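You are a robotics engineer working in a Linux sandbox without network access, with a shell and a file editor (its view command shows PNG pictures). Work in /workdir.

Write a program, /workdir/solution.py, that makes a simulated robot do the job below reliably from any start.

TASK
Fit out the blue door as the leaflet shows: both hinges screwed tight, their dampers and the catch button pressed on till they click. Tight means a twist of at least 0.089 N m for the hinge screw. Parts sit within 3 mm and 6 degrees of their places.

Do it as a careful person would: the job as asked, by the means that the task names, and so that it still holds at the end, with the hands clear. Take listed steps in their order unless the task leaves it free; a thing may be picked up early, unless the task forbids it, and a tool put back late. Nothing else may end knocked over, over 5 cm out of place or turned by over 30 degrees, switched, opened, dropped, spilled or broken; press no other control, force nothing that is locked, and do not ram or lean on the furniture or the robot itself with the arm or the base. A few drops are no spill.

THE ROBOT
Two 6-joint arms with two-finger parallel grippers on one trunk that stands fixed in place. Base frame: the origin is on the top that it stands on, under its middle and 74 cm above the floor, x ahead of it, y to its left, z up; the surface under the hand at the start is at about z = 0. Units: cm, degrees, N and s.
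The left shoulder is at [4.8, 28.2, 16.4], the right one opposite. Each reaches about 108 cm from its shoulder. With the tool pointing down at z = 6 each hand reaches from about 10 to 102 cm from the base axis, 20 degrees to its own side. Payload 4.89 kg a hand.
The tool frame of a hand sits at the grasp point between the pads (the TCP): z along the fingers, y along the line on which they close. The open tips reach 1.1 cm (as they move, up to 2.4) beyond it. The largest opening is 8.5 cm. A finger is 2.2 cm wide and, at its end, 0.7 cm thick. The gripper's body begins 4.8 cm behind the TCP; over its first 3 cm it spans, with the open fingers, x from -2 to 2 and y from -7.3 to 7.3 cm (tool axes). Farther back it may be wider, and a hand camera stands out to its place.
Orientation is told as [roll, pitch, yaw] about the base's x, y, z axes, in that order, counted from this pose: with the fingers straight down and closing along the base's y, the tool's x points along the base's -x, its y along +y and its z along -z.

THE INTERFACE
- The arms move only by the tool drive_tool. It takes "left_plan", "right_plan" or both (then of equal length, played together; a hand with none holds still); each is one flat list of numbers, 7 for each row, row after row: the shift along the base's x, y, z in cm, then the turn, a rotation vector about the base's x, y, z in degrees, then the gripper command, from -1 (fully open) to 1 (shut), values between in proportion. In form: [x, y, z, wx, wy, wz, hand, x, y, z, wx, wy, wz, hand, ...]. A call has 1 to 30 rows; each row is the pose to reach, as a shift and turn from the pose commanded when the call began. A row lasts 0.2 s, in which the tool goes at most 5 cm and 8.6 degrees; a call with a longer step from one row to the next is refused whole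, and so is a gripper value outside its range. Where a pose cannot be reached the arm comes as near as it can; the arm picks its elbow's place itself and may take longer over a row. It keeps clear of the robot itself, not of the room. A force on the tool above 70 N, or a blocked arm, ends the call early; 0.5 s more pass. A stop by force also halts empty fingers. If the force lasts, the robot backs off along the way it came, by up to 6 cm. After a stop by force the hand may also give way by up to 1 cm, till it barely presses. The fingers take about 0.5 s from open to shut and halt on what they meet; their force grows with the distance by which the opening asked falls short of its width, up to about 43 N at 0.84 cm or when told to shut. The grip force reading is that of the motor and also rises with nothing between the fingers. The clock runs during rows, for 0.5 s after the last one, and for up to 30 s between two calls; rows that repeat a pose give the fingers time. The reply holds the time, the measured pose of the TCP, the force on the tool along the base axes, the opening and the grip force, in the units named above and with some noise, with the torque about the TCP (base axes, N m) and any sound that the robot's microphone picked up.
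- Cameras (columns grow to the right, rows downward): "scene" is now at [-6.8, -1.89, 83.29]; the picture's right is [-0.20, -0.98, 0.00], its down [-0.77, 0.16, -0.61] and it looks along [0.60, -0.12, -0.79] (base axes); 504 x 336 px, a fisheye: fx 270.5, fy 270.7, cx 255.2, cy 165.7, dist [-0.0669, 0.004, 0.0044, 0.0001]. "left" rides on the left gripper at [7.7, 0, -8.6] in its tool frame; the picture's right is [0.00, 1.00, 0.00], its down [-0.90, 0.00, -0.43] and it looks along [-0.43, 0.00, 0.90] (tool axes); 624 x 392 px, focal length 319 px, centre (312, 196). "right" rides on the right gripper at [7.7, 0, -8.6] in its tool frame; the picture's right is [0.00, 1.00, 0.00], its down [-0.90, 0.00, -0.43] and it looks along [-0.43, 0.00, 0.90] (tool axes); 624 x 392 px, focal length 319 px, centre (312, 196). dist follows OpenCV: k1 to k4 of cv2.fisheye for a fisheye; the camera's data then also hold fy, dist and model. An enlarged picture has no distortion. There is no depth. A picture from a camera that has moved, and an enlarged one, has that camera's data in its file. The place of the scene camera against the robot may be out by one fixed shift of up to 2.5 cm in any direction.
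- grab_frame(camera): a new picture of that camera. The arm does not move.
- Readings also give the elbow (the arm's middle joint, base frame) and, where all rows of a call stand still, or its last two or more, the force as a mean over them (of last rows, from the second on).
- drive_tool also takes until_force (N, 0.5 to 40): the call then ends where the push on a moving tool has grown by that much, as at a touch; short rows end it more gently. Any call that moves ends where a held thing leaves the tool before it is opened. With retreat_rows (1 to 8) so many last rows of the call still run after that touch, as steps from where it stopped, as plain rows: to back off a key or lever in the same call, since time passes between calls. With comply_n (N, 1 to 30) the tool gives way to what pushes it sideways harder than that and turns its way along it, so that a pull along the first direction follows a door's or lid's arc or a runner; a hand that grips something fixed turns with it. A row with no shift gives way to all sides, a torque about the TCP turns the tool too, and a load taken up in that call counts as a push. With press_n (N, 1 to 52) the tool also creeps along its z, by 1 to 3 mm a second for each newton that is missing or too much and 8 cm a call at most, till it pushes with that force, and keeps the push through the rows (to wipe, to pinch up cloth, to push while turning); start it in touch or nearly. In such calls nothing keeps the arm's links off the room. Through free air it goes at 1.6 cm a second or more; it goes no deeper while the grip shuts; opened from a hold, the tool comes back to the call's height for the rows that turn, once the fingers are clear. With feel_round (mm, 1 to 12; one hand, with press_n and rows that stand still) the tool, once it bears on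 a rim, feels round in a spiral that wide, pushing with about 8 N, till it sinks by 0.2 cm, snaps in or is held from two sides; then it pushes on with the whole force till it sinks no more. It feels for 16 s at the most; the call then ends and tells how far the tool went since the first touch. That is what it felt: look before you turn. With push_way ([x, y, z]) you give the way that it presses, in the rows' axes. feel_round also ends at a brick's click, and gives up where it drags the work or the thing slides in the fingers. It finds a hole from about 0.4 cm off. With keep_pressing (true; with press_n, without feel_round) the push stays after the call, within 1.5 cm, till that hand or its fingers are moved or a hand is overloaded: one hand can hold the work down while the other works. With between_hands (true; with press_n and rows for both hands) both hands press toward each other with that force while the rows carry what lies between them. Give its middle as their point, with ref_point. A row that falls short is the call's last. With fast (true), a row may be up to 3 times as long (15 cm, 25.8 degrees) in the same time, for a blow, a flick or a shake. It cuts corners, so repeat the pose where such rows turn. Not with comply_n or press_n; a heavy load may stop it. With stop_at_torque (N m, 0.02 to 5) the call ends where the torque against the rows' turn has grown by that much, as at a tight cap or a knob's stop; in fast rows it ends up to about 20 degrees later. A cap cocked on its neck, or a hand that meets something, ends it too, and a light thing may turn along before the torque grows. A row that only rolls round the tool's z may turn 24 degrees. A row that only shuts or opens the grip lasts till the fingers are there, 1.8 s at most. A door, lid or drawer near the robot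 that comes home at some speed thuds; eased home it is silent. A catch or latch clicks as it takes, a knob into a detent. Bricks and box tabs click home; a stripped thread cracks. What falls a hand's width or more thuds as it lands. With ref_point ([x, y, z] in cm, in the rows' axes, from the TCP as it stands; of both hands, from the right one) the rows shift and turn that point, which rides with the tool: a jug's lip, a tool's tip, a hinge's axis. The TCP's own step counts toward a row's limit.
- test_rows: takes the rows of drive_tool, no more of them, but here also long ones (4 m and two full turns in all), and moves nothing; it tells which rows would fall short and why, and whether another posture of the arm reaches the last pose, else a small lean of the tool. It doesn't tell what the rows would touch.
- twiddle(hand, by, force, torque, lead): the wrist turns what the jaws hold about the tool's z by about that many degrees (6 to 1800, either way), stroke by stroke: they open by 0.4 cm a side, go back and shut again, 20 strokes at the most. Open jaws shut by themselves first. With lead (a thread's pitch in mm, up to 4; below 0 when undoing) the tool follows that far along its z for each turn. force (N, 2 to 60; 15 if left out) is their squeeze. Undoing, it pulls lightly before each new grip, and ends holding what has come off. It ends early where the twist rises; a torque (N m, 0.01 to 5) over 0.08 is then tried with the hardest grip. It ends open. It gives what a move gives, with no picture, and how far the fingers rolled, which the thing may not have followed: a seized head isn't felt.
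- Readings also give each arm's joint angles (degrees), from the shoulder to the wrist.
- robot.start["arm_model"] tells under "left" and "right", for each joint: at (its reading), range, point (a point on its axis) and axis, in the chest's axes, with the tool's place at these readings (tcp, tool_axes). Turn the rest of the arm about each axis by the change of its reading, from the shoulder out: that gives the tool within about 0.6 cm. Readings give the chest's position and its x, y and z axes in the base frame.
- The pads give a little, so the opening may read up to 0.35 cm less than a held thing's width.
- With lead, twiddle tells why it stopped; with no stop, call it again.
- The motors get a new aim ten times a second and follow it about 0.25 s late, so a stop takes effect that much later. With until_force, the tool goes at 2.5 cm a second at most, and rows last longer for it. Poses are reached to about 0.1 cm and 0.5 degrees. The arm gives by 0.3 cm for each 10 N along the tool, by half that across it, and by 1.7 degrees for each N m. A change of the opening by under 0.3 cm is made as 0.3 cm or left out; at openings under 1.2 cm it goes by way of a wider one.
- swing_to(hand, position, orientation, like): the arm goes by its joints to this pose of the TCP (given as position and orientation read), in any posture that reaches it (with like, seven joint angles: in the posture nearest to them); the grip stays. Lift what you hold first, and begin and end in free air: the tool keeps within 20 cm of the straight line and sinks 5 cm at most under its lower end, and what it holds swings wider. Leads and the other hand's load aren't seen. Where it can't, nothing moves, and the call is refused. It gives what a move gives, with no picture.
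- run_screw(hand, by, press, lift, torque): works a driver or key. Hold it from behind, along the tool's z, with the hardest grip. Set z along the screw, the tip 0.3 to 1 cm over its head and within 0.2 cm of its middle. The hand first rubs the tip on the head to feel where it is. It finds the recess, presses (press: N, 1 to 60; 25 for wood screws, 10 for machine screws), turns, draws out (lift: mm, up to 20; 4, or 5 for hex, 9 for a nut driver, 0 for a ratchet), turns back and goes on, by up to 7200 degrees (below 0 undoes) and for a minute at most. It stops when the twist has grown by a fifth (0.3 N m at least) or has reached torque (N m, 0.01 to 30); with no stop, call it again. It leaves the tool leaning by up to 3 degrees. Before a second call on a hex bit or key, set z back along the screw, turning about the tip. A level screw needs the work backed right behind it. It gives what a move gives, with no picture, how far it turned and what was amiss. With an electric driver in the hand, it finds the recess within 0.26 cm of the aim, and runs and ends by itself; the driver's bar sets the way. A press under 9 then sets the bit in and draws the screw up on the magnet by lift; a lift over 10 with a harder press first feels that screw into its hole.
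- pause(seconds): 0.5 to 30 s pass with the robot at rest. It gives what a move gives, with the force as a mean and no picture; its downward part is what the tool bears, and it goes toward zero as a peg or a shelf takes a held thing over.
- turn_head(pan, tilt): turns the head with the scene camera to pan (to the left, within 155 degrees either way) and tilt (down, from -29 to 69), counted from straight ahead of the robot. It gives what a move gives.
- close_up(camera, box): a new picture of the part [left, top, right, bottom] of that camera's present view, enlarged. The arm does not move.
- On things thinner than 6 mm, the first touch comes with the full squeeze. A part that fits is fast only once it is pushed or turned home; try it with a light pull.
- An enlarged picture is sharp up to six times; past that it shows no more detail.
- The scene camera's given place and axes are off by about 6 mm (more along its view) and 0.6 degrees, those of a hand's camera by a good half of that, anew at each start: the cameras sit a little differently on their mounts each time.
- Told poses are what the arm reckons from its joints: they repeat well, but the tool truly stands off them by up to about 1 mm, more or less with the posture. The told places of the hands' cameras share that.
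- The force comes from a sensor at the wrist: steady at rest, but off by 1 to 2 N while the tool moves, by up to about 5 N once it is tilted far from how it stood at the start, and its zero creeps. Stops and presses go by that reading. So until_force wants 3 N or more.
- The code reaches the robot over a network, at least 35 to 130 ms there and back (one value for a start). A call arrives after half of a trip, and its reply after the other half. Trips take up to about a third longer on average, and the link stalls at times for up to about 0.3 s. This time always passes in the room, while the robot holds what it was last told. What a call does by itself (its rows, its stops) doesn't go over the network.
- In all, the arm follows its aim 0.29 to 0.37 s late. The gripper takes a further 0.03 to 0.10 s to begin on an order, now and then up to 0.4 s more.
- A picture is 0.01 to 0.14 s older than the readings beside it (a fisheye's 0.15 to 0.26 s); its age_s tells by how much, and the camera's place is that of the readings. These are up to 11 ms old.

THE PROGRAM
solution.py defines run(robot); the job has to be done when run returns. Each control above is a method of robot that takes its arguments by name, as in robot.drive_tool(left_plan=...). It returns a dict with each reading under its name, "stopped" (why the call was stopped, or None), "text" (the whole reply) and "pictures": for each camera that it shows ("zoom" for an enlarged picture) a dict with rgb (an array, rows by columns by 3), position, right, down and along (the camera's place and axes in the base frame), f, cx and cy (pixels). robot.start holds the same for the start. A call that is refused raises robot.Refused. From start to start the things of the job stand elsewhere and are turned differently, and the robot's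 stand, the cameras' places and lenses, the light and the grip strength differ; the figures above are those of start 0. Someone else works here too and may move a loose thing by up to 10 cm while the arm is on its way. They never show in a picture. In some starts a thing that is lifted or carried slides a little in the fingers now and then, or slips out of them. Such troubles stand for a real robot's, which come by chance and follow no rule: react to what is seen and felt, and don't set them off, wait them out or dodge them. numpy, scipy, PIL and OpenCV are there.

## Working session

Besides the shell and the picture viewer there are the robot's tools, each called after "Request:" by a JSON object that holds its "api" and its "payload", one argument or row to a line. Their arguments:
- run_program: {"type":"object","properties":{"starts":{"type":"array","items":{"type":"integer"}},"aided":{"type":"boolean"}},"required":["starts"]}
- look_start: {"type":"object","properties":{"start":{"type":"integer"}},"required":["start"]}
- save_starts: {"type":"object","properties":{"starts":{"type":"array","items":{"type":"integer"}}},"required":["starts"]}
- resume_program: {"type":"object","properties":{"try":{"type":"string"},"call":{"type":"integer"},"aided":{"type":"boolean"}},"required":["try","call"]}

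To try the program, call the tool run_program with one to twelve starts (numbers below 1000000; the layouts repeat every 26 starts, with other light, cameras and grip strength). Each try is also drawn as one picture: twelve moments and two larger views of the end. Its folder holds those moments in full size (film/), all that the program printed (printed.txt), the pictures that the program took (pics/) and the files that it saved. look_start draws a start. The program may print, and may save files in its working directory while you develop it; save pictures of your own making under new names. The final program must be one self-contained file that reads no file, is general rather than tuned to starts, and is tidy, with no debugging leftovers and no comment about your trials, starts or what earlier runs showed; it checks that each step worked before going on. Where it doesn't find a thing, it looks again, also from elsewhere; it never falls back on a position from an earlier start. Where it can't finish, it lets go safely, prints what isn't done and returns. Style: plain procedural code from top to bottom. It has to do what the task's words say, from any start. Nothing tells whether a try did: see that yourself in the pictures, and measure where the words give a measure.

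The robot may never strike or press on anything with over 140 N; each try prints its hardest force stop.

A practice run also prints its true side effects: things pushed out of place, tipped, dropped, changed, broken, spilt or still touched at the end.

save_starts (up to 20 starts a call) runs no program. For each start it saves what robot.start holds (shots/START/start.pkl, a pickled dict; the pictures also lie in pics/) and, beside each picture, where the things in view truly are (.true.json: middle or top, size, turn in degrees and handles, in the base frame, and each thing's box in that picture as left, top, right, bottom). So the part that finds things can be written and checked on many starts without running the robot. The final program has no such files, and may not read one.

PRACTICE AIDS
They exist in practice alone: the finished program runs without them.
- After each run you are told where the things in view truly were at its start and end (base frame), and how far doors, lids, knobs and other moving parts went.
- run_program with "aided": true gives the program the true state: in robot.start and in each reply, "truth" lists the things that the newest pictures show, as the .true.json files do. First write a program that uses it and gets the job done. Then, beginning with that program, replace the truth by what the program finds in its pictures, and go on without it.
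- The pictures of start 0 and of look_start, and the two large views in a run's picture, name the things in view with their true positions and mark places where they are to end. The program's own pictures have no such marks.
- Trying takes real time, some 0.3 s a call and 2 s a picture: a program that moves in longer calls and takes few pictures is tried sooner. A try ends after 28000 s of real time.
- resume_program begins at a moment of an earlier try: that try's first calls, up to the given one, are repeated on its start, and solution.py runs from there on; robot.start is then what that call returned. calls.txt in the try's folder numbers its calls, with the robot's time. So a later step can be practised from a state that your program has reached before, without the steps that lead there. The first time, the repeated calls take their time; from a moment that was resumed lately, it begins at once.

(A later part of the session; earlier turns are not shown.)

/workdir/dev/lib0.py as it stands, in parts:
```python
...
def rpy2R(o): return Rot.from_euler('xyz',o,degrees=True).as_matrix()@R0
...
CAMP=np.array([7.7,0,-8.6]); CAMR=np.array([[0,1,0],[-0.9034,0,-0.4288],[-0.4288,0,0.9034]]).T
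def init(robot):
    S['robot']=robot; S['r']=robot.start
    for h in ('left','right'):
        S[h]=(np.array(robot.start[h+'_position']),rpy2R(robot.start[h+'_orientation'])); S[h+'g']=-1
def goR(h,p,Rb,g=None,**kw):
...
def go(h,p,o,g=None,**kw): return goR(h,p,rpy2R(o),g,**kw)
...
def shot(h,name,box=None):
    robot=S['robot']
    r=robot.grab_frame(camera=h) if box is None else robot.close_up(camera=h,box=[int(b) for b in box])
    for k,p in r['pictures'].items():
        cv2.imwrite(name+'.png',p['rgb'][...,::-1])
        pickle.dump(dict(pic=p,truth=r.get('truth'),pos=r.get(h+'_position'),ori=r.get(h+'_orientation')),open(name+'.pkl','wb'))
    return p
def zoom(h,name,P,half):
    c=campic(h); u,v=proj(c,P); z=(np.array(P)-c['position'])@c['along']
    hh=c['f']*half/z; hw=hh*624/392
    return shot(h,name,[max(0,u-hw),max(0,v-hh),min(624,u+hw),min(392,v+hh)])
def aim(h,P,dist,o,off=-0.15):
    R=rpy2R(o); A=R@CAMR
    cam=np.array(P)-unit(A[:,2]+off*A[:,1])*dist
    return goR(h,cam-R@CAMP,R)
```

View /tmp/a.png

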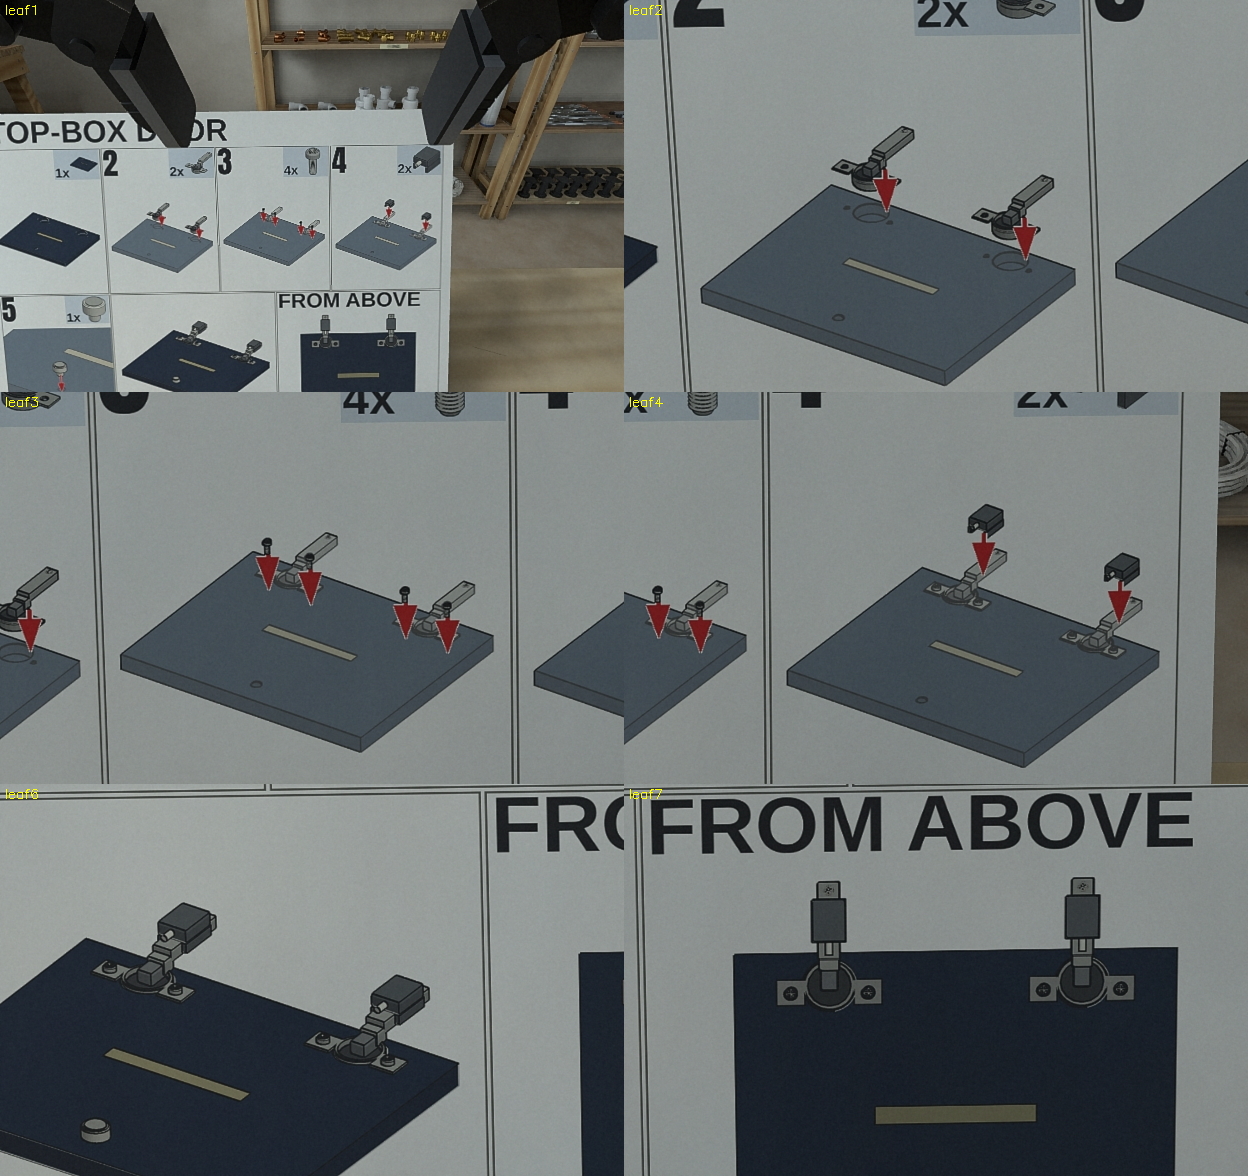

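View /tmp/b.png

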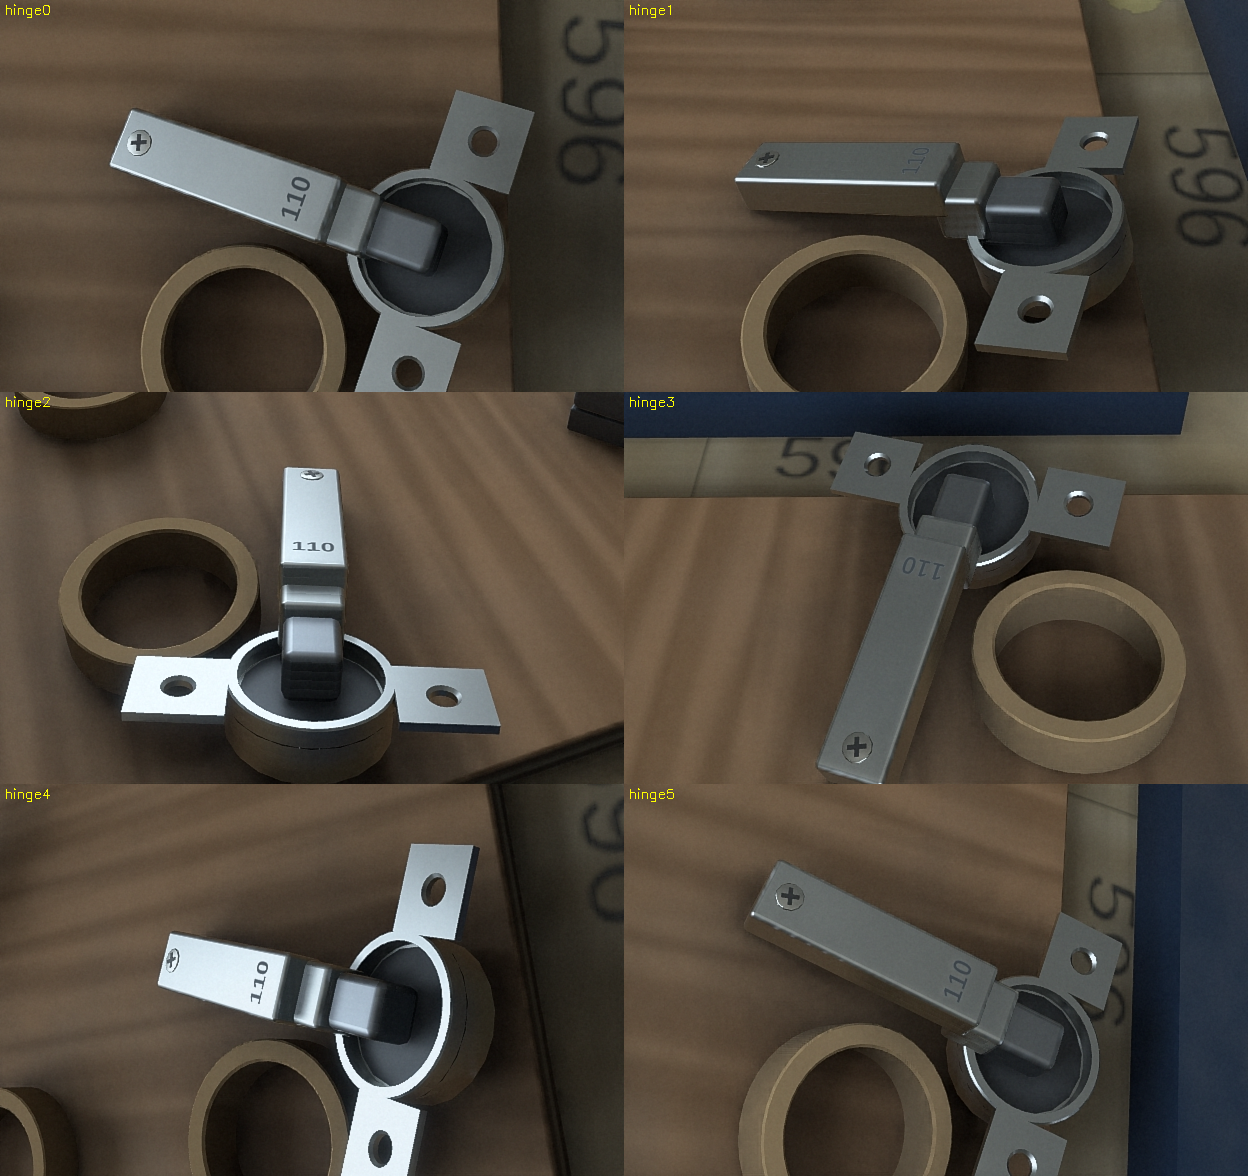

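View /tmp/c.png

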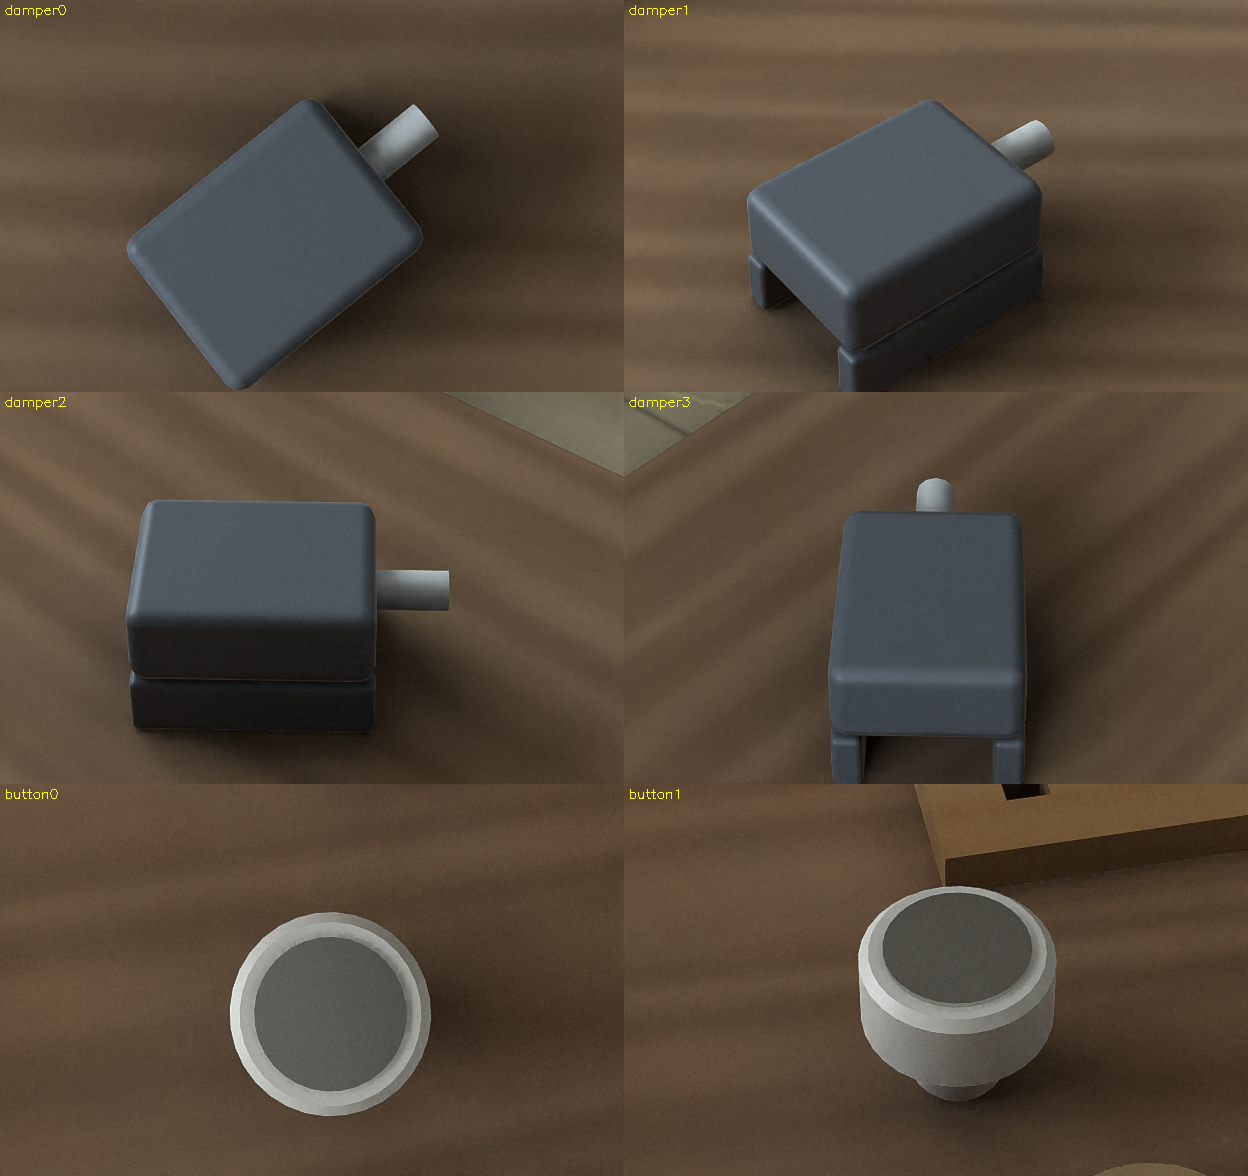

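View /tmp/d.png

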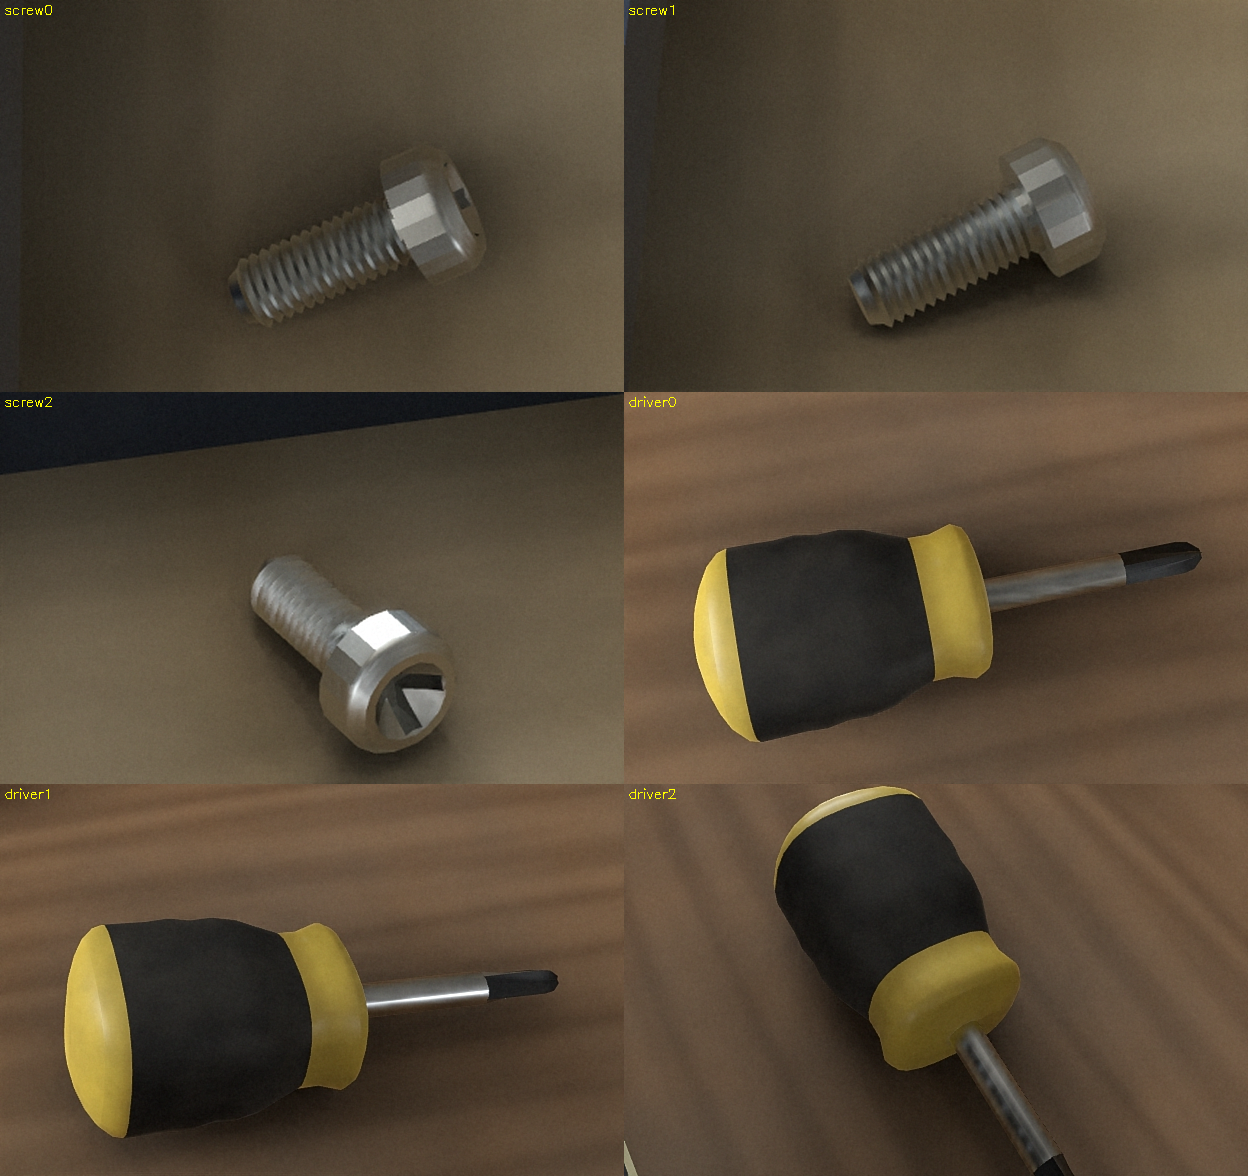

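View /tmp/e.png

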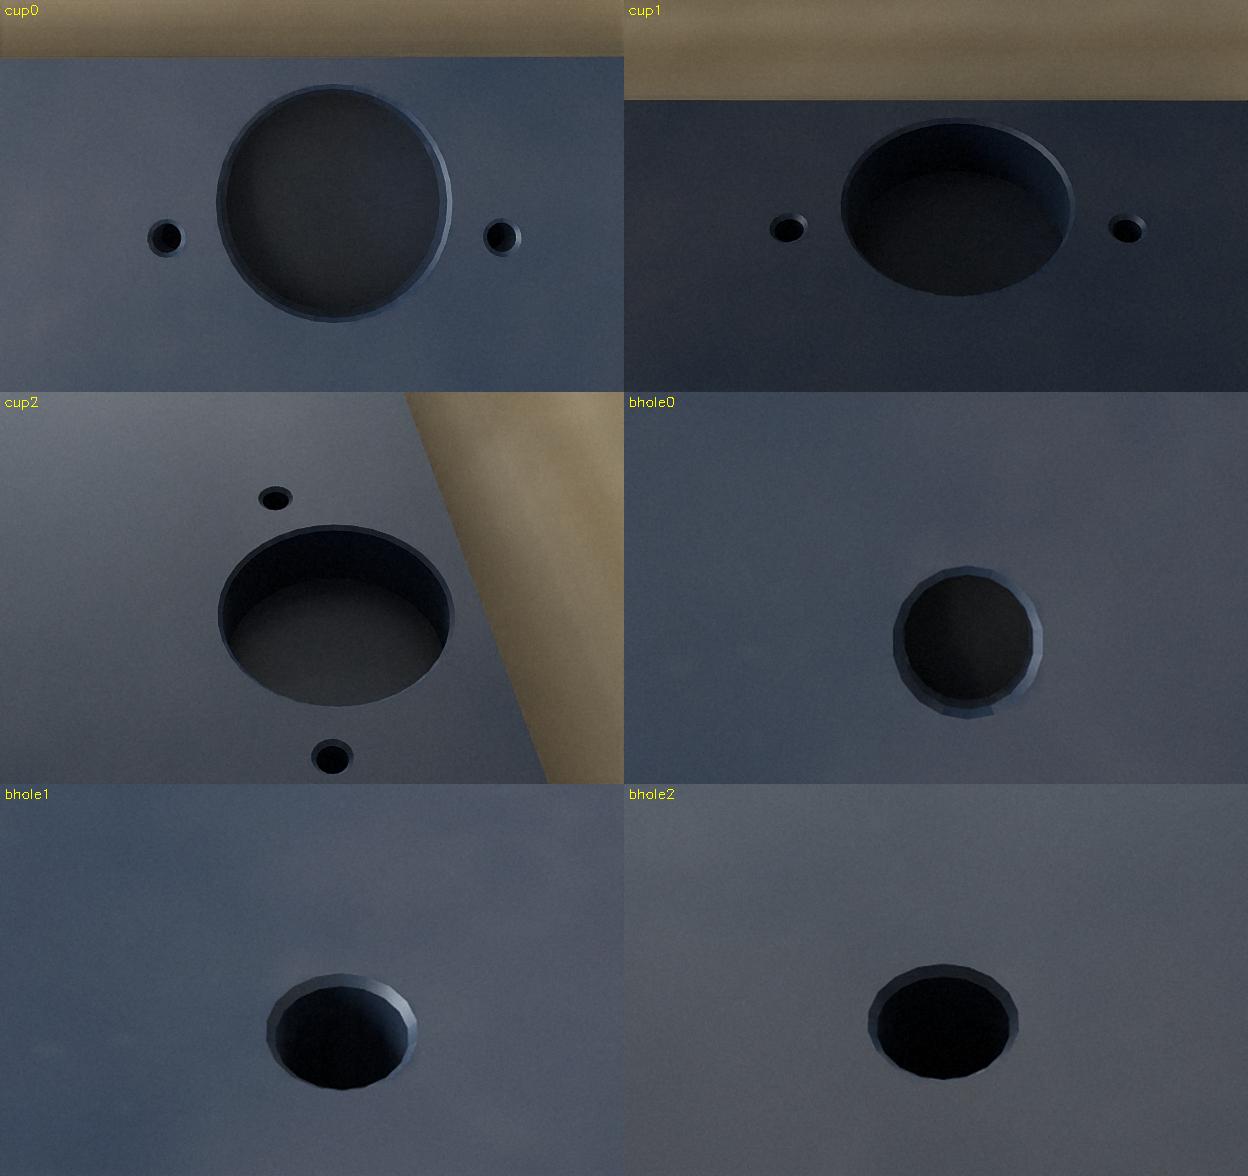

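```bash
cd /workdir; cat > dev/e2.py <<'EOF'
def run(robot):
    init(robot)
    seen={}
    def note(r):
        for t in r.get('truth') or []:
            seen[(t['name'],tuple(t['centre']))]=t
    note(robot.start)
    door=[t for t in seen.values() if 'door' in t['name']][0]['centre']
    def view(h,name,x,y,z=36,pitch=25.4):
        R=rpy2R([0,pitch,0]); goR(h,np.array([x,y,z])-R@CAMP,R); shot(h,name)
        note(pickle.load(open(name+'.pkl','rb')))
    go('left',[44,30,33],[0,0,0])
    view('left','sl0',door[0]-2,door[1]+30,40,15)
    view('right','sr0',door[0]+4,door[1]-22,40,15)
    view('right','sr1',door[0]+18,door[1]-28,36,25.4)
    view('right','sr2',door[0]+18,door[1]-8,36,25.4)
    view('right','sr3',door[0],door[1],36,25.4)
    go('right',[45,-30,30],[0,0,0])
    cnt={}
    for t in list(seen.values()):
        nm={'concealed hinge':'hinge','hinge screw':'screw','soft-close damper':'damper','catch button':'button','stubby screwdriver':'driver'}.get(t['name'])
        if not nm: continue
        P=t['centre']; h='left' if nm in('hinge','damper') else 'right'
        k=cnt[nm]=cnt.get(nm,-1)+1
        hf={'hinge':5.5,'screw':1.8,'damper':3.5,'button':2.5,'driver':5.5}[nm]
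        aim(h,P,26,[0,0 if nm=='damper' else 12,0],off=-0.15); zoom(h,f'{nm}{k}a',P,hf)
    json.dump(list(seen.values()),open('seen.json','w'))
EOF
cat dev/lib0.py dev/e2.py > solution.py
```

```text
(no output)
```

Request:
{"api": "run_program", "payload": {
  "starts": [26,27,28,29,30,31,32,33,34,35,36,37],
  "aided": true
}}

```text
start 26: the program ran to its end; ended at 33 s after 32 calls; force stops 0; side effects: none; picture: runs/005_start26/film.png
truly, at the start (base frame, cm): top-box door middle [36.0, 0.0, 0.9], turned -90.0 degrees; concealed hinge middle [38.5, 40.8, 1.7], turned -39.0 degrees; concealed hinge middle [31.6, 23.2, 1.9], turned -20.0 degrees; hinge screw middle [43.1, -17.2, 0.4], turned 114.0 degrees; hinge screw middle [53.5, -16.6, 0.4], turned 103.0 degrees; hinge screw middle [48.1, -40.2, 1.2], turned -12.0 degrees; soft-close damper middle [50.0, 33.4, 1.4], turned 24.0 degrees; soft-close damper middle [43.4, 26.8, 1.9], turned 38.0 degrees; catch button middle [40.3, -26.1, 1.9], turned 87.0 degrees; hinge leaflet middle [63.6, 40.4, 13.3], turned -89.0 degrees; screw parts board middle [36.4, -33.7, 1.0], turned -79.0 degrees; hinge parts board middle [36.0, 29.5, 1.1], turned -90.0 degrees; stubby screwdriver middle [30.8, -36.3, 2.6], turned -79.0 degrees
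truly, at the end (base frame, cm): top-box door middle [36.0, 0.0, 0.9], turned -90.0 degrees; concealed hinge middle [38.5, 40.8, 1.7], turned -39.0 degrees; concealed hinge middle [31.6, 23.2, 1.9], turned -20.0 degrees; hinge screw middle [38.1, -17.0, 0.4], turned 42.0 degrees; hinge screw middle [43.1, -17.2, 0.4], turned 114.0 degrees; hinge screw middle [53.5, -16.6, 0.4], turned 103.0 degrees; hinge screw middle [48.1, -40.2, 1.2], turned -12.0 degrees; soft-close damper middle [50.0, 33.4, 1.4], turned 24.0 degrees; soft-close damper middle [43.4, 26.8, 1.9], turned 38.0 degrees; catch button middle [40.3, -26.1, 1.9], turned 87.0 degrees; hinge parts board middle [36.0, 29.5, 1.1], turned -90.0 degrees; screw parts board middle [36.4, -33.7, 1.0], turned -79.0 degrees; hinge leaflet middle [63.6, 40.4, 13.3], turned -89.0 degrees; stubby screwdriver middle [30.8, -36.3, 2.6], turned -79.0 degrees

start 27: the program ran to its end; ended at 32 s after 32 calls; force stops 0; side effects: none; picture: runs/005_start27/film.png
truly, at the start (base frame, cm): top-box door middle [36.5, -6.8, 0.9], turned -90.0 degrees; concealed hinge middle [21.4, 30.2, 1.7], turned 41.0 degrees; concealed hinge middle [28.0, 17.0, 1.9], turned 78.0 degrees; hinge screw middle [43.7, -24.2, 1.2], turned 156.0 degrees; hinge screw middle [45.0, -32.8, 1.8], turned -90.0 degrees; hinge screw middle [52.8, -19.7, 0.3], turned -6.0 degrees; hinge screw middle [42.7, -40.3, 1.2], turned -105.0 degrees; soft-close damper middle [40.8, 24.3, 1.9], turned -73.0 degrees; soft-close damper middle [39.5, 16.9, 1.9], turned 111.0 degrees; catch button middle [42.2, -30.4, 1.9], turned -177.0 degrees; hinge leaflet middle [62.7, 30.4, 13.3], turned -89.0 degrees; screw parts board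 middle [36.0, -34.5, 1.0], turned -90.0 degrees; stubby screwdriver middle [30.0, -36.0, 2.6], turned -90.0 degrees; hinge parts board middle [33.9, 25.4, 1.1], turned -93.0 degrees
truly, at the end (base frame, cm): top-box door middle [36.5, -6.8, 0.9], turned -90.0 degrees; concealed hinge middle [21.4, 30.2, 1.7], turned 41.0 degrees; concealed hinge middle [28.0, 17.0, 1.9], turned 78.0 degrees; hinge screw middle [45.0, -32.8, 1.8], turned -90.0 degrees; hinge screw middle [42.7, -40.3, 1.2], turned -105.0 degrees; soft-close damper middle [40.8, 24.3, 1.9], turned -73.0 degrees; soft-close damper middle [39.5, 16.9, 1.9], turned 111.0 degrees; catch button middle [42.2, -30.4, 1.9], turned -177.0 degrees; stubby screwdriver middle [30.0, -36.0, 2.6], turned -90.0 degrees; screw parts board middle [36.0, -34.5, 1.0], turned -90.0 degrees; hinge parts board middle [33.9, 25.4, 1.1], turned -93.0 degrees; hinge leaflet middle [62.7, 30.4, 13.3], turned -89.0 degrees

start 28: the program ran to its end; ended at 35 s after 32 calls; force stops 0; side effects: none; picture: runs/005_start28/film.png
truly, at the start (base frame, cm): top-box door middle [31.9, -4.2, 0.9], turned -92.0 degrees; concealed hinge middle [25.8, 30.7, 2.2], turned -102.0 degrees; concealed hinge middle [31.4, 20.1, 2.4], turned -89.0 degrees; hinge screw middle [60.6, -29.3, 0.3], turned -57.0 degrees; soft-close damper middle [51.0, 20.0, 1.2], turned 148.0 degrees; soft-close damper middle [39.9, 15.5, 1.9], turned 124.0 degrees; hinge leaflet middle [63.0, 36.0, 13.3], turned -90.0 degrees; hinge parts board middle [36.1, 25.0, 1.1], turned -89.0 degrees; screw parts board middle [32.3, -38.9, 1.0], turned -109.0 degrees; stubby screwdriver middle [26.1, -38.4, 2.6], turned -109.0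 degrees
truly, at the end (base frame, cm): top-box door middle [31.9, -4.2, 0.9], turned -92.0 degrees; concealed hinge middle [25.8, 30.7, 2.2], turned -102.0 degrees; concealed hinge middle [31.4, 20.1, 2.4], turned -89.0 degrees; hinge screw middle [39.4, -22.5, 0.4], turned -167.0 degrees; hinge screw middle [60.6, -29.3, 0.3], turned -57.0 degrees; soft-close damper middle [51.0, 20.0, 1.2], turned 148.0 degrees; soft-close damper middle [39.9, 15.5, 1.9], turned 124.0 degrees; catch button middle [45.2, -31.0, 1.0], turned 172.0 degrees; hinge parts board middle [36.1, 25.0, 1.1], turned -89.0 degrees; screw parts board middle [32.3, -38.9, 1.0], turned -109.0 degrees; stubby screwdriver middle [26.1, -38.4, 2.6], turned -109.0 degrees; hinge leaflet middle [63.0, 36.0, 13.3], turned -90.0 degrees

start 29: the program ran to its end; ended at 28 s after 32 calls; force stops 0; side effects: none; picture: runs/005_start29/film.png
truly, at the start (base frame, cm): top-box door middle [31.0, 0.0, 0.9], turned -90.0 degrees; concealed hinge middle [38.2, 43.4, 1.2], turned 46.0 degrees; concealed hinge middle [25.5, 21.9, 2.2], turned 74.0 degrees; hinge screw middle [43.5, -37.0, 1.2], turned -17.0 degrees; soft-close damper middle [34.6, 30.2, 1.9], turned -142.0 degrees; soft-close damper middle [36.0, 17.4, 1.4], turned 90.0 degrees; hinge leaflet middle [56.1, 38.5, 13.3], turned -91.0 degrees; screw parts board middle [31.0, -29.5, 1.0], turned -90.0 degrees; stubby screwdriver middle [25.0, -31.0, 2.6], turned -90.0 degrees; hinge parts board middle [31.0, 29.5, 1.1], turned -90.0 degrees
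truly, at the end (base frame, cm): top-box door middle [31.0, 0.0, 0.9], turned -90.0 degrees; concealed hinge middle [38.2, 43.4, 1.2], turned 46.0 degrees; concealed hinge middle [25.5, 21.9, 2.2], turned 74.0 degrees; hinge screw middle [25.6, -22.0, 1.2], turned 54.0 degrees; hinge screw middle [27.5, -17.5, 0.3], turned -161.0 degrees; hinge screw middle [33.8, -33.7, 1.2], turned -112.0 degrees; hinge screw middle [43.5, -37.0, 1.2], turned -17.0 degrees; soft-close damper middle [34.6, 30.2, 1.9], turned -142.0 degrees; soft-close damper middle [36.0, 17.4, 1.4], turned 90.0 degrees; catch button middle [32.3, -22.1, 1.9], turned -78.0 degrees; screw parts board middle [31.0, -29.5, 1.0], turned -90.0 degrees; stubby screwdriver middle [25.0, -31.0, 2.6], turned -90.0 degrees; hinge parts board middle [31.0, 29.5, 1.1], turned -90.0 degrees; hinge leaflet middle [56.1, 38.5, 13.3], turned -91.0 degrees

start 30: the program ran to its end; ended at 30 s after 32 calls; force stops 0; side effects: none; picture: runs/005_start30/film.png
truly, at the start (base frame, cm): top-box door middle [28.6, -0.1, 0.9], turned -91.0 degrees; concealed hinge middle [26.6, 41.8, 1.2], turned 84.0 degrees; concealed hinge middle [24.1, 21.8, 2.1], turned -72.0 degrees; soft-close damper middle [39.8, 30.2, 1.9], turned 50.0 degrees; soft-close damper middle [35.1, 23.6, 1.9], turned -13.0 degrees; hinge leaflet middle [57.9, 41.4, 13.3], turned -90.0 degrees; hinge parts board middle [31.5, 29.1, 1.1], turned -90.0 degrees
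truly, at the end (base frame, cm): top-box door middle [28.6, -0.1, 0.9], turned -91.0 degrees; concealed hinge middle [26.6, 41.8, 1.2], turned 84.0 degrees; concealed hinge middle [24.1, 21.8, 2.1], turned -72.0 degrees; hinge screw middle [40.8, -20.7, 1.2], turned -15.0 degrees; hinge screw middle [36.2, -22.7, 1.2], turned 117.0 degrees; hinge screw middle [43.8, -20.2, 1.2], turned -13.0 degrees; hinge screw middle [42.4, -41.7, 0.3], turned 146.0 degrees; soft-close damper middle [39.8, 30.2, 1.9], turned 50.0 degrees; soft-close damper middle [35.1, 23.6, 1.9], turned -13.0 degrees; catch button middle [33.1, -19.1, 1.9], turned -126.0 degrees; stubby screwdriver middle [25.0, -31.0, 2.6], turned -90.0 degrees; screw parts board middle [31.0, -29.5, 1.0], turned -90.0 degrees; hinge parts board middle [31.5, 29.1, 1.1], turned -90.0 degrees; hinge leaflet middle [57.9, 41.4, 13.3], turned -90.0 degrees

start 31: the program ran to its end; ended at 32 s after 32 calls; force stops 0; side effects: none; picture: runs/005_start31/film.png
truly, at the start (base frame, cm): top-box door middle [36.0, 5.0, 0.9], turned -90.0 degrees; concealed hinge middle [28.4, 45.8, 1.7], turned -70.0 degrees; concealed hinge middle [31.2, 27.5, 1.9], turned -35.0 degrees; hinge screw middle [52.9, -22.6, 0.3], turned 12.0 degrees; soft-close damper middle [43.5, 35.7, 1.9], turned 123.0 degrees; soft-close damper middle [45.3, 25.4, 1.9], turned 17.0 degrees; hinge leaflet middle [61.7, 44.2, 13.3], turned -88.0 degrees; screw parts board middle [36.0, -24.5, 1.0], turned -90.0 degrees; hinge parts board middle [36.0, 34.5, 1.1], turned -90.0 degrees; stubby screwdriver middle [30.0, -26.0, 2.6], turned -90.0 degrees
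truly, at the end (base frame, cm): top-box door middle [36.0, 5.0, 0.9], turned -90.0 degrees; concealed hinge middle [28.4, 45.8, 1.7], turned -70.0 degrees; concealed hinge middle [31.2, 27.5, 1.9], turned -35.0 degrees; hinge screw middle [30.3, -17.1, 1.2], turned -44.0 degrees; hinge screw middle [29.1, -11.5, 0.4], turned 48.0 degrees; hinge screw middle [52.9, -22.6, 0.3], turned 12.0 degrees; hinge screw middle [40.1, -33.7, 1.2], turned 14.0 degrees; soft-close damper middle [43.5, 35.7, 1.9], turned 123.0 degrees; soft-close damper middle [45.3, 25.4, 1.9], turned 17.0 degrees; catch button middle [39.5, -23.2, 1.9], turned 154.0 degrees; screw parts board middle [36.0, -24.5, 1.0], turned -90.0 degrees; stubby screwdriver middle [30.0, -26.0, 2.6], turned -90.0 degrees; hinge parts board middle [36.0, 34.5, 1.1], turned -90.0 degrees; hinge leaflet middle [61.7, 44.2, 13.3], turned -88.0 degrees

start 32: the program ran to its end; ended at 31 s after 32 calls; force stops 0; side effects: none; picture: runs/005_start32/film.png
truly, at the start (base frame, cm): top-box door middle [36.0, -5.0, 0.9], turned -90.0 degrees; concealed hinge middle [19.4, 29.6, 1.2], turned 120.0 degrees; concealed hinge middle [30.3, 15.9, 1.9], turned 101.0 degrees; soft-close damper middle [49.1, 28.2, 1.9], turned 85.0 degrees; soft-close damper middle [39.5, 17.2, 1.9], turned 76.0 degrees; hinge leaflet middle [63.0, 36.0, 13.3], turned -90.0 degrees; screw parts board middle [36.6, -35.6, 1.0], turned -93.0 degrees; stubby screwdriver middle [30.5, -36.8, 2.6], turned -93.0 degrees; hinge parts board middle [36.0, 24.5, 1.1], turned -90.0 degrees
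truly, at the end (base frame, cm): top-box door middle [36.0, -5.0, 0.9], turned -90.0 degrees; concealed hinge middle [19.4, 29.6, 1.2], turned 120.0 degrees; concealed hinge middle [30.3, 15.9, 1.9], turned 101.0 degrees; hinge screw middle [36.2, -33.0, 1.2], turned 95.0 degrees; hinge screw middle [42.2, -35.9, 1.2], turned 0.0 degrees; hinge screw middle [41.9, -44.6, 1.2], turned -47.0 degrees; soft-close damper middle [49.1, 28.2, 1.9], turned 85.0 degrees; soft-close damper middle [39.5, 17.2, 1.9], turned 76.0 degrees; catch button middle [43.6, -23.6, 1.0], turned -177.0 degrees; hinge parts board middle [36.0, 24.5, 1.1], turned -90.0 degrees; screw parts board middle [36.6, -35.6, 1.0], turned -93.0 degrees; stubby screwdriver middle [30.5, -36.8, 2.6], turned -93.0 degrees; hinge leaflet middle [63.0, 36.0, 13.3], turned -90.0 degrees

start 33: the program ran to its end; ended at 30 s after 32 calls; force stops 0; side effects: none; picture: runs/005_start33/film.png
truly, at the start (base frame, cm): top-box door middle [31.0, 0.0, 0.9], turned -90.0 degrees; concealed hinge middle [26.5, 36.1, 2.1], turned 100.0 degrees; concealed hinge middle [25.2, 26.3, 2.4], turned -93.0 degrees; soft-close damper middle [42.7, 32.7, 1.9], turned 160.0 degrees; soft-close damper middle [29.1, 19.4, 1.4], turned -93.0 degrees; hinge leaflet middle [55.8, 41.5, 13.3], turned -90.0 degrees; screw parts board middle [31.0, -29.5, 1.0], turned -90.0 degrees; hinge parts board middle [30.2, 30.8, 1.1], turned -93.0 degrees; stubby screwdriver middle [25.0, -31.0, 2.6], turned -90.0 degrees
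truly, at the end (base frame, cm): top-box door middle [31.0, 0.0, 0.9], turned -90.0 degrees; concealed hinge middle [26.5, 36.1, 2.1], turned 100.0 degrees; concealed hinge middle [25.2, 26.3, 2.4], turned -93.0 degrees; hinge screw middle [30.2, -27.2, 1.2], turned -153.0 degrees; hinge screw middle [37.0, -18.1, 0.3], turned -111.0 degrees; hinge screw middle [32.7, -31.6, 1.2], turned -66.0 degrees; hinge screw middle [32.3, -34.3, 1.2], turned 30.0 degrees; soft-close damper middle [42.7, 32.7, 1.9], turned 160.0 degrees; soft-close damper middle [29.1, 19.4, 1.4], turned -93.0 degrees; catch button middle [28.5, -17.8, 1.0], turned -55.0 degrees; screw parts board middle [31.0, -29.5, 1.0], turned -90.0 degrees; stubby screwdriver middle [25.0, -31.0, 2.6], turned -90.0 degrees; hinge parts board middle [30.2, 30.8, 1.1], turned -93.0 degrees; hinge leaflet middle [55.8, 41.5, 13.3], turned -90.0 degrees

start 34: the program ran to its end; ended at 28 s after 32 calls; force stops 0; side effects: none; picture: runs/005_start34/film.png
truly, at the start (base frame, cm): top-box door middle [36.0, 0.0, 0.9], turned -90.0 degrees; concealed hinge middle [19.4, 35.2, 1.2], turned 112.0 degrees; concealed hinge middle [30.5, 22.0, 1.9], turned 126.0 degrees; soft-close damper middle [48.9, 18.1, 1.4], turned -77.0 degrees; soft-close damper middle [41.7, 19.6, 1.9], turned -65.0 degrees; hinge leaflet middle [63.1, 43.7, 13.3], turned -90.0 degrees; hinge parts board middle [35.8, 29.7, 1.1], turned -93.0 degrees; screw parts board middle [36.0, -29.5, 1.0], turned -90.0 degrees
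truly, at the end (base frame, cm): top-box door middle [36.0, 0.0, 0.9], turned -90.0 degrees; concealed hinge middle [19.4, 35.2, 1.2], turned 112.0 degrees; concealed hinge middle [30.5, 22.0, 1.9], turned 126.0 degrees; hinge screw middle [35.2, -23.7, 1.2], turned 58.0 degrees; hinge screw middle [37.4, -27.7, 1.2], turned 64.0 degrees; hinge screw middle [47.7, -33.9, 1.2], turned 7.0 degrees; hinge screw middle [38.4, -37.8, 1.2], turned -4.0 degrees; soft-close damper middle [48.9, 18.1, 1.4], turned -77.0 degrees; soft-close damper middle [41.7, 19.6, 1.9], turned -65.0 degrees; catch button middle [42.2, -22.9, 1.9], turned 93.0 degrees; stubby screwdriver middle [30.0, -31.0, 2.6], turned -90.0 degrees; screw parts board middle [36.0, -29.5, 1.0], turned -90.0 degrees; hinge parts board middle [35.8, 29.7, 1.1], turned -93.0 degrees; hinge leaflet middle [63.1, 43.7, 13.3], turned -90.0 degrees

start 35: the program ran to its end; ended at 41 s after 36 calls; force stops 0; side effects: none; picture: runs/005_start35/film.png
truly, at the start (base frame, cm): top-box door middle [28.2, -0.4, 0.9], turned -93.0 degrees; concealed hinge middle [37.4, 39.2, 1.9], turned -105.0 degrees; concealed hinge middle [26.6, 23.4, 2.1], turned 81.0 degrees; hinge screw middle [57.5, -26.2, 0.3], turned 102.0 degrees; soft-close damper middle [41.6, 30.9, 1.9], turned -44.0 degrees; soft-close damper middle [35.2, 27.2, 1.9], turned -25.0 degrees; hinge leaflet middle [56.4, 42.0, 13.3], turned -90.0 degrees; screw parts board middle [31.0, -30.7, 1.0], turned -92.0 degrees; stubby screwdriver middle [25.0, -31.9, 2.6], turned -92.0 degrees
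truly, at the end (base frame, cm): top-box door middle [28.2, -0.4, 0.9], turned -93.0 degrees; concealed hinge middle [37.3, 39.2, 1.9], turned -105.0 degrees; concealed hinge middle [26.5, 23.4, 2.1], turned 81.0 degrees; hinge screw middle [31.5, -19.0, 0.9], turned 144.0 degrees; hinge screw middle [37.8, -28.1, 1.2], turned 40.0 degrees; hinge screw middle [35.1, -39.9, 1.2], turned -2.0 degrees; soft-close damper middle [41.6, 30.9, 1.9], turned -44.0 degrees; soft-close damper middle [35.2, 27.2, 1.9], turned -25.0 degrees; catch button middle [23.0, -21.2, 1.9], turned 171.0 degrees; stubby screwdriver middle [25.0, -31.9, 2.6], turned -92.0 degrees; hinge parts board middle [30.1, 29.3, 1.1], turned -93.0 degrees; screw parts board middle [31.0, -30.7, 1.0], turned -92.0 degrees; hinge leaflet middle [54.3, 42.0, 13.3], turned -94.0 degrees

start 36: the program ran to its end; ended at 30 s after 32 calls; force stops 0; side effects: none; picture: runs/005_start36/film.png
truly, at the start (base frame, cm): top-box door middle [34.6, -5.9, 0.9], turned -87.0 degrees; concealed hinge middle [32.1, 38.6, 1.2], turned 15.0 degrees; concealed hinge middle [30.3, 17.1, 2.0], turned 29.0 degrees; hinge screw middle [54.6, -19.8, 0.3], turned 66.0 degrees; soft-close damper middle [38.9, 26.9, 1.9], turned -143.0 degrees; soft-close damper middle [40.0, 18.1, 1.9], turned 48.0 degrees; screw parts board middle [36.0, -34.5, 1.0], turned -90.0 degrees; hinge leaflet middle [61.4, 32.8, 13.3], turned -88.0 degrees; stubby screwdriver middle [30.0, -36.0, 2.6], turned -90.0 degrees; hinge parts board middle [36.0, 24.5, 1.1], turned -90.0 degrees
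truly, at the end (base frame, cm): top-box door middle [34.6, -5.9, 0.9], turned -87.0 degrees; concealed hinge middle [32.1, 38.6, 1.2], turned 15.0 degrees; concealed hinge middle [30.3, 17.1, 2.0], turned 29.0 degrees; hinge screw middle [38.1, -25.5, 1.2], turned 119.0 degrees; hinge screw middle [34.1, -28.7, 1.2], turned 103.0 degrees; hinge screw middle [54.6, -19.8, 0.3], turned 66.0 degrees; hinge screw middle [42.1, -47.6, 0.4], turned -135.0 degrees; soft-close damper middle [38.9, 26.9, 1.9], turned -143.0 degrees; soft-close damper middle [40.0, 18.1, 1.9], turned 48.0 degrees; catch button middle [32.2, -25.7, 1.9], turned 88.0 degrees; stubby screwdriver middle [30.0, -36.0, 2.6], turned -90.0 degrees; hinge parts board middle [36.0, 24.5, 1.1], turned -90.0 degrees; screw parts board middle [36.0, -34.5, 1.0], turned -90.0 degrees; hinge leaflet middle [61.4, 32.8, 13.3], turned -88.0 degrees

start 37: the program ran to its end; ended at 36 s after 32 calls; force stops 0; side effects: none; picture: runs/005_start37/film.png
truly, at the start (base frame, cm): top-box door middle [33.2, -0.8, 0.9], turned -94.0 degrees; concealed hinge middle [28.1, 39.5, 1.9], turned 72.0 degrees; concealed hinge middle [26.1, 25.3, 2.2], turned 40.0 degrees; hinge screw middle [49.4, -24.6, 1.2], turned -44.0 degrees; soft-close damper middle [51.3, 15.6, 1.0], turned -65.0 degrees; soft-close damper middle [38.2, 26.9, 1.9], turned -91.0 degrees; hinge leaflet middle [63.0, 43.1, 13.3], turned -92.0 degrees; screw parts board middle [36.0, -29.5, 1.0], turned -90.0 degrees; hinge parts board middle [31.2, 31.8, 1.1], turned -91.0 degrees; stubby screwdriver middle [30.0, -31.0, 2.6], turned -90.0 degrees
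truly, at the end (base frame, cm): top-box door middle [33.2, -0.8, 0.9], turned -94.0 degrees; concealed hinge middle [28.1, 39.5, 1.9], turned 72.0 degrees; concealed hinge middle [26.1, 25.3, 2.2], turned 40.0 degrees; hinge screw middle [35.5, -19.9, 1.2], turned 24.0 degrees; hinge screw middle [27.9, -21.0, 1.2], turned 86.0 degrees; hinge screw middle [49.4, -24.6, 1.2], turned -44.0 degrees; soft-close damper middle [51.3, 15.6, 1.0], turned -65.0 degrees; soft-close damper middle [38.2, 26.9, 1.9], turned -91.0 degrees; catch button middle [35.7, -27.6, 1.9], turned -125.0 degrees; screw parts board middle [36.0, -29.5, 1.0], turned -90.0 degrees; stubby screwdriver middle [30.0, -31.0, 2.6], turned -90.0 degrees; hinge parts board middle [31.2, 31.8, 1.1], turned -91.0 degrees; hinge leaflet middle [63.0, 43.1, 13.3], turned -92.0 degrees
```

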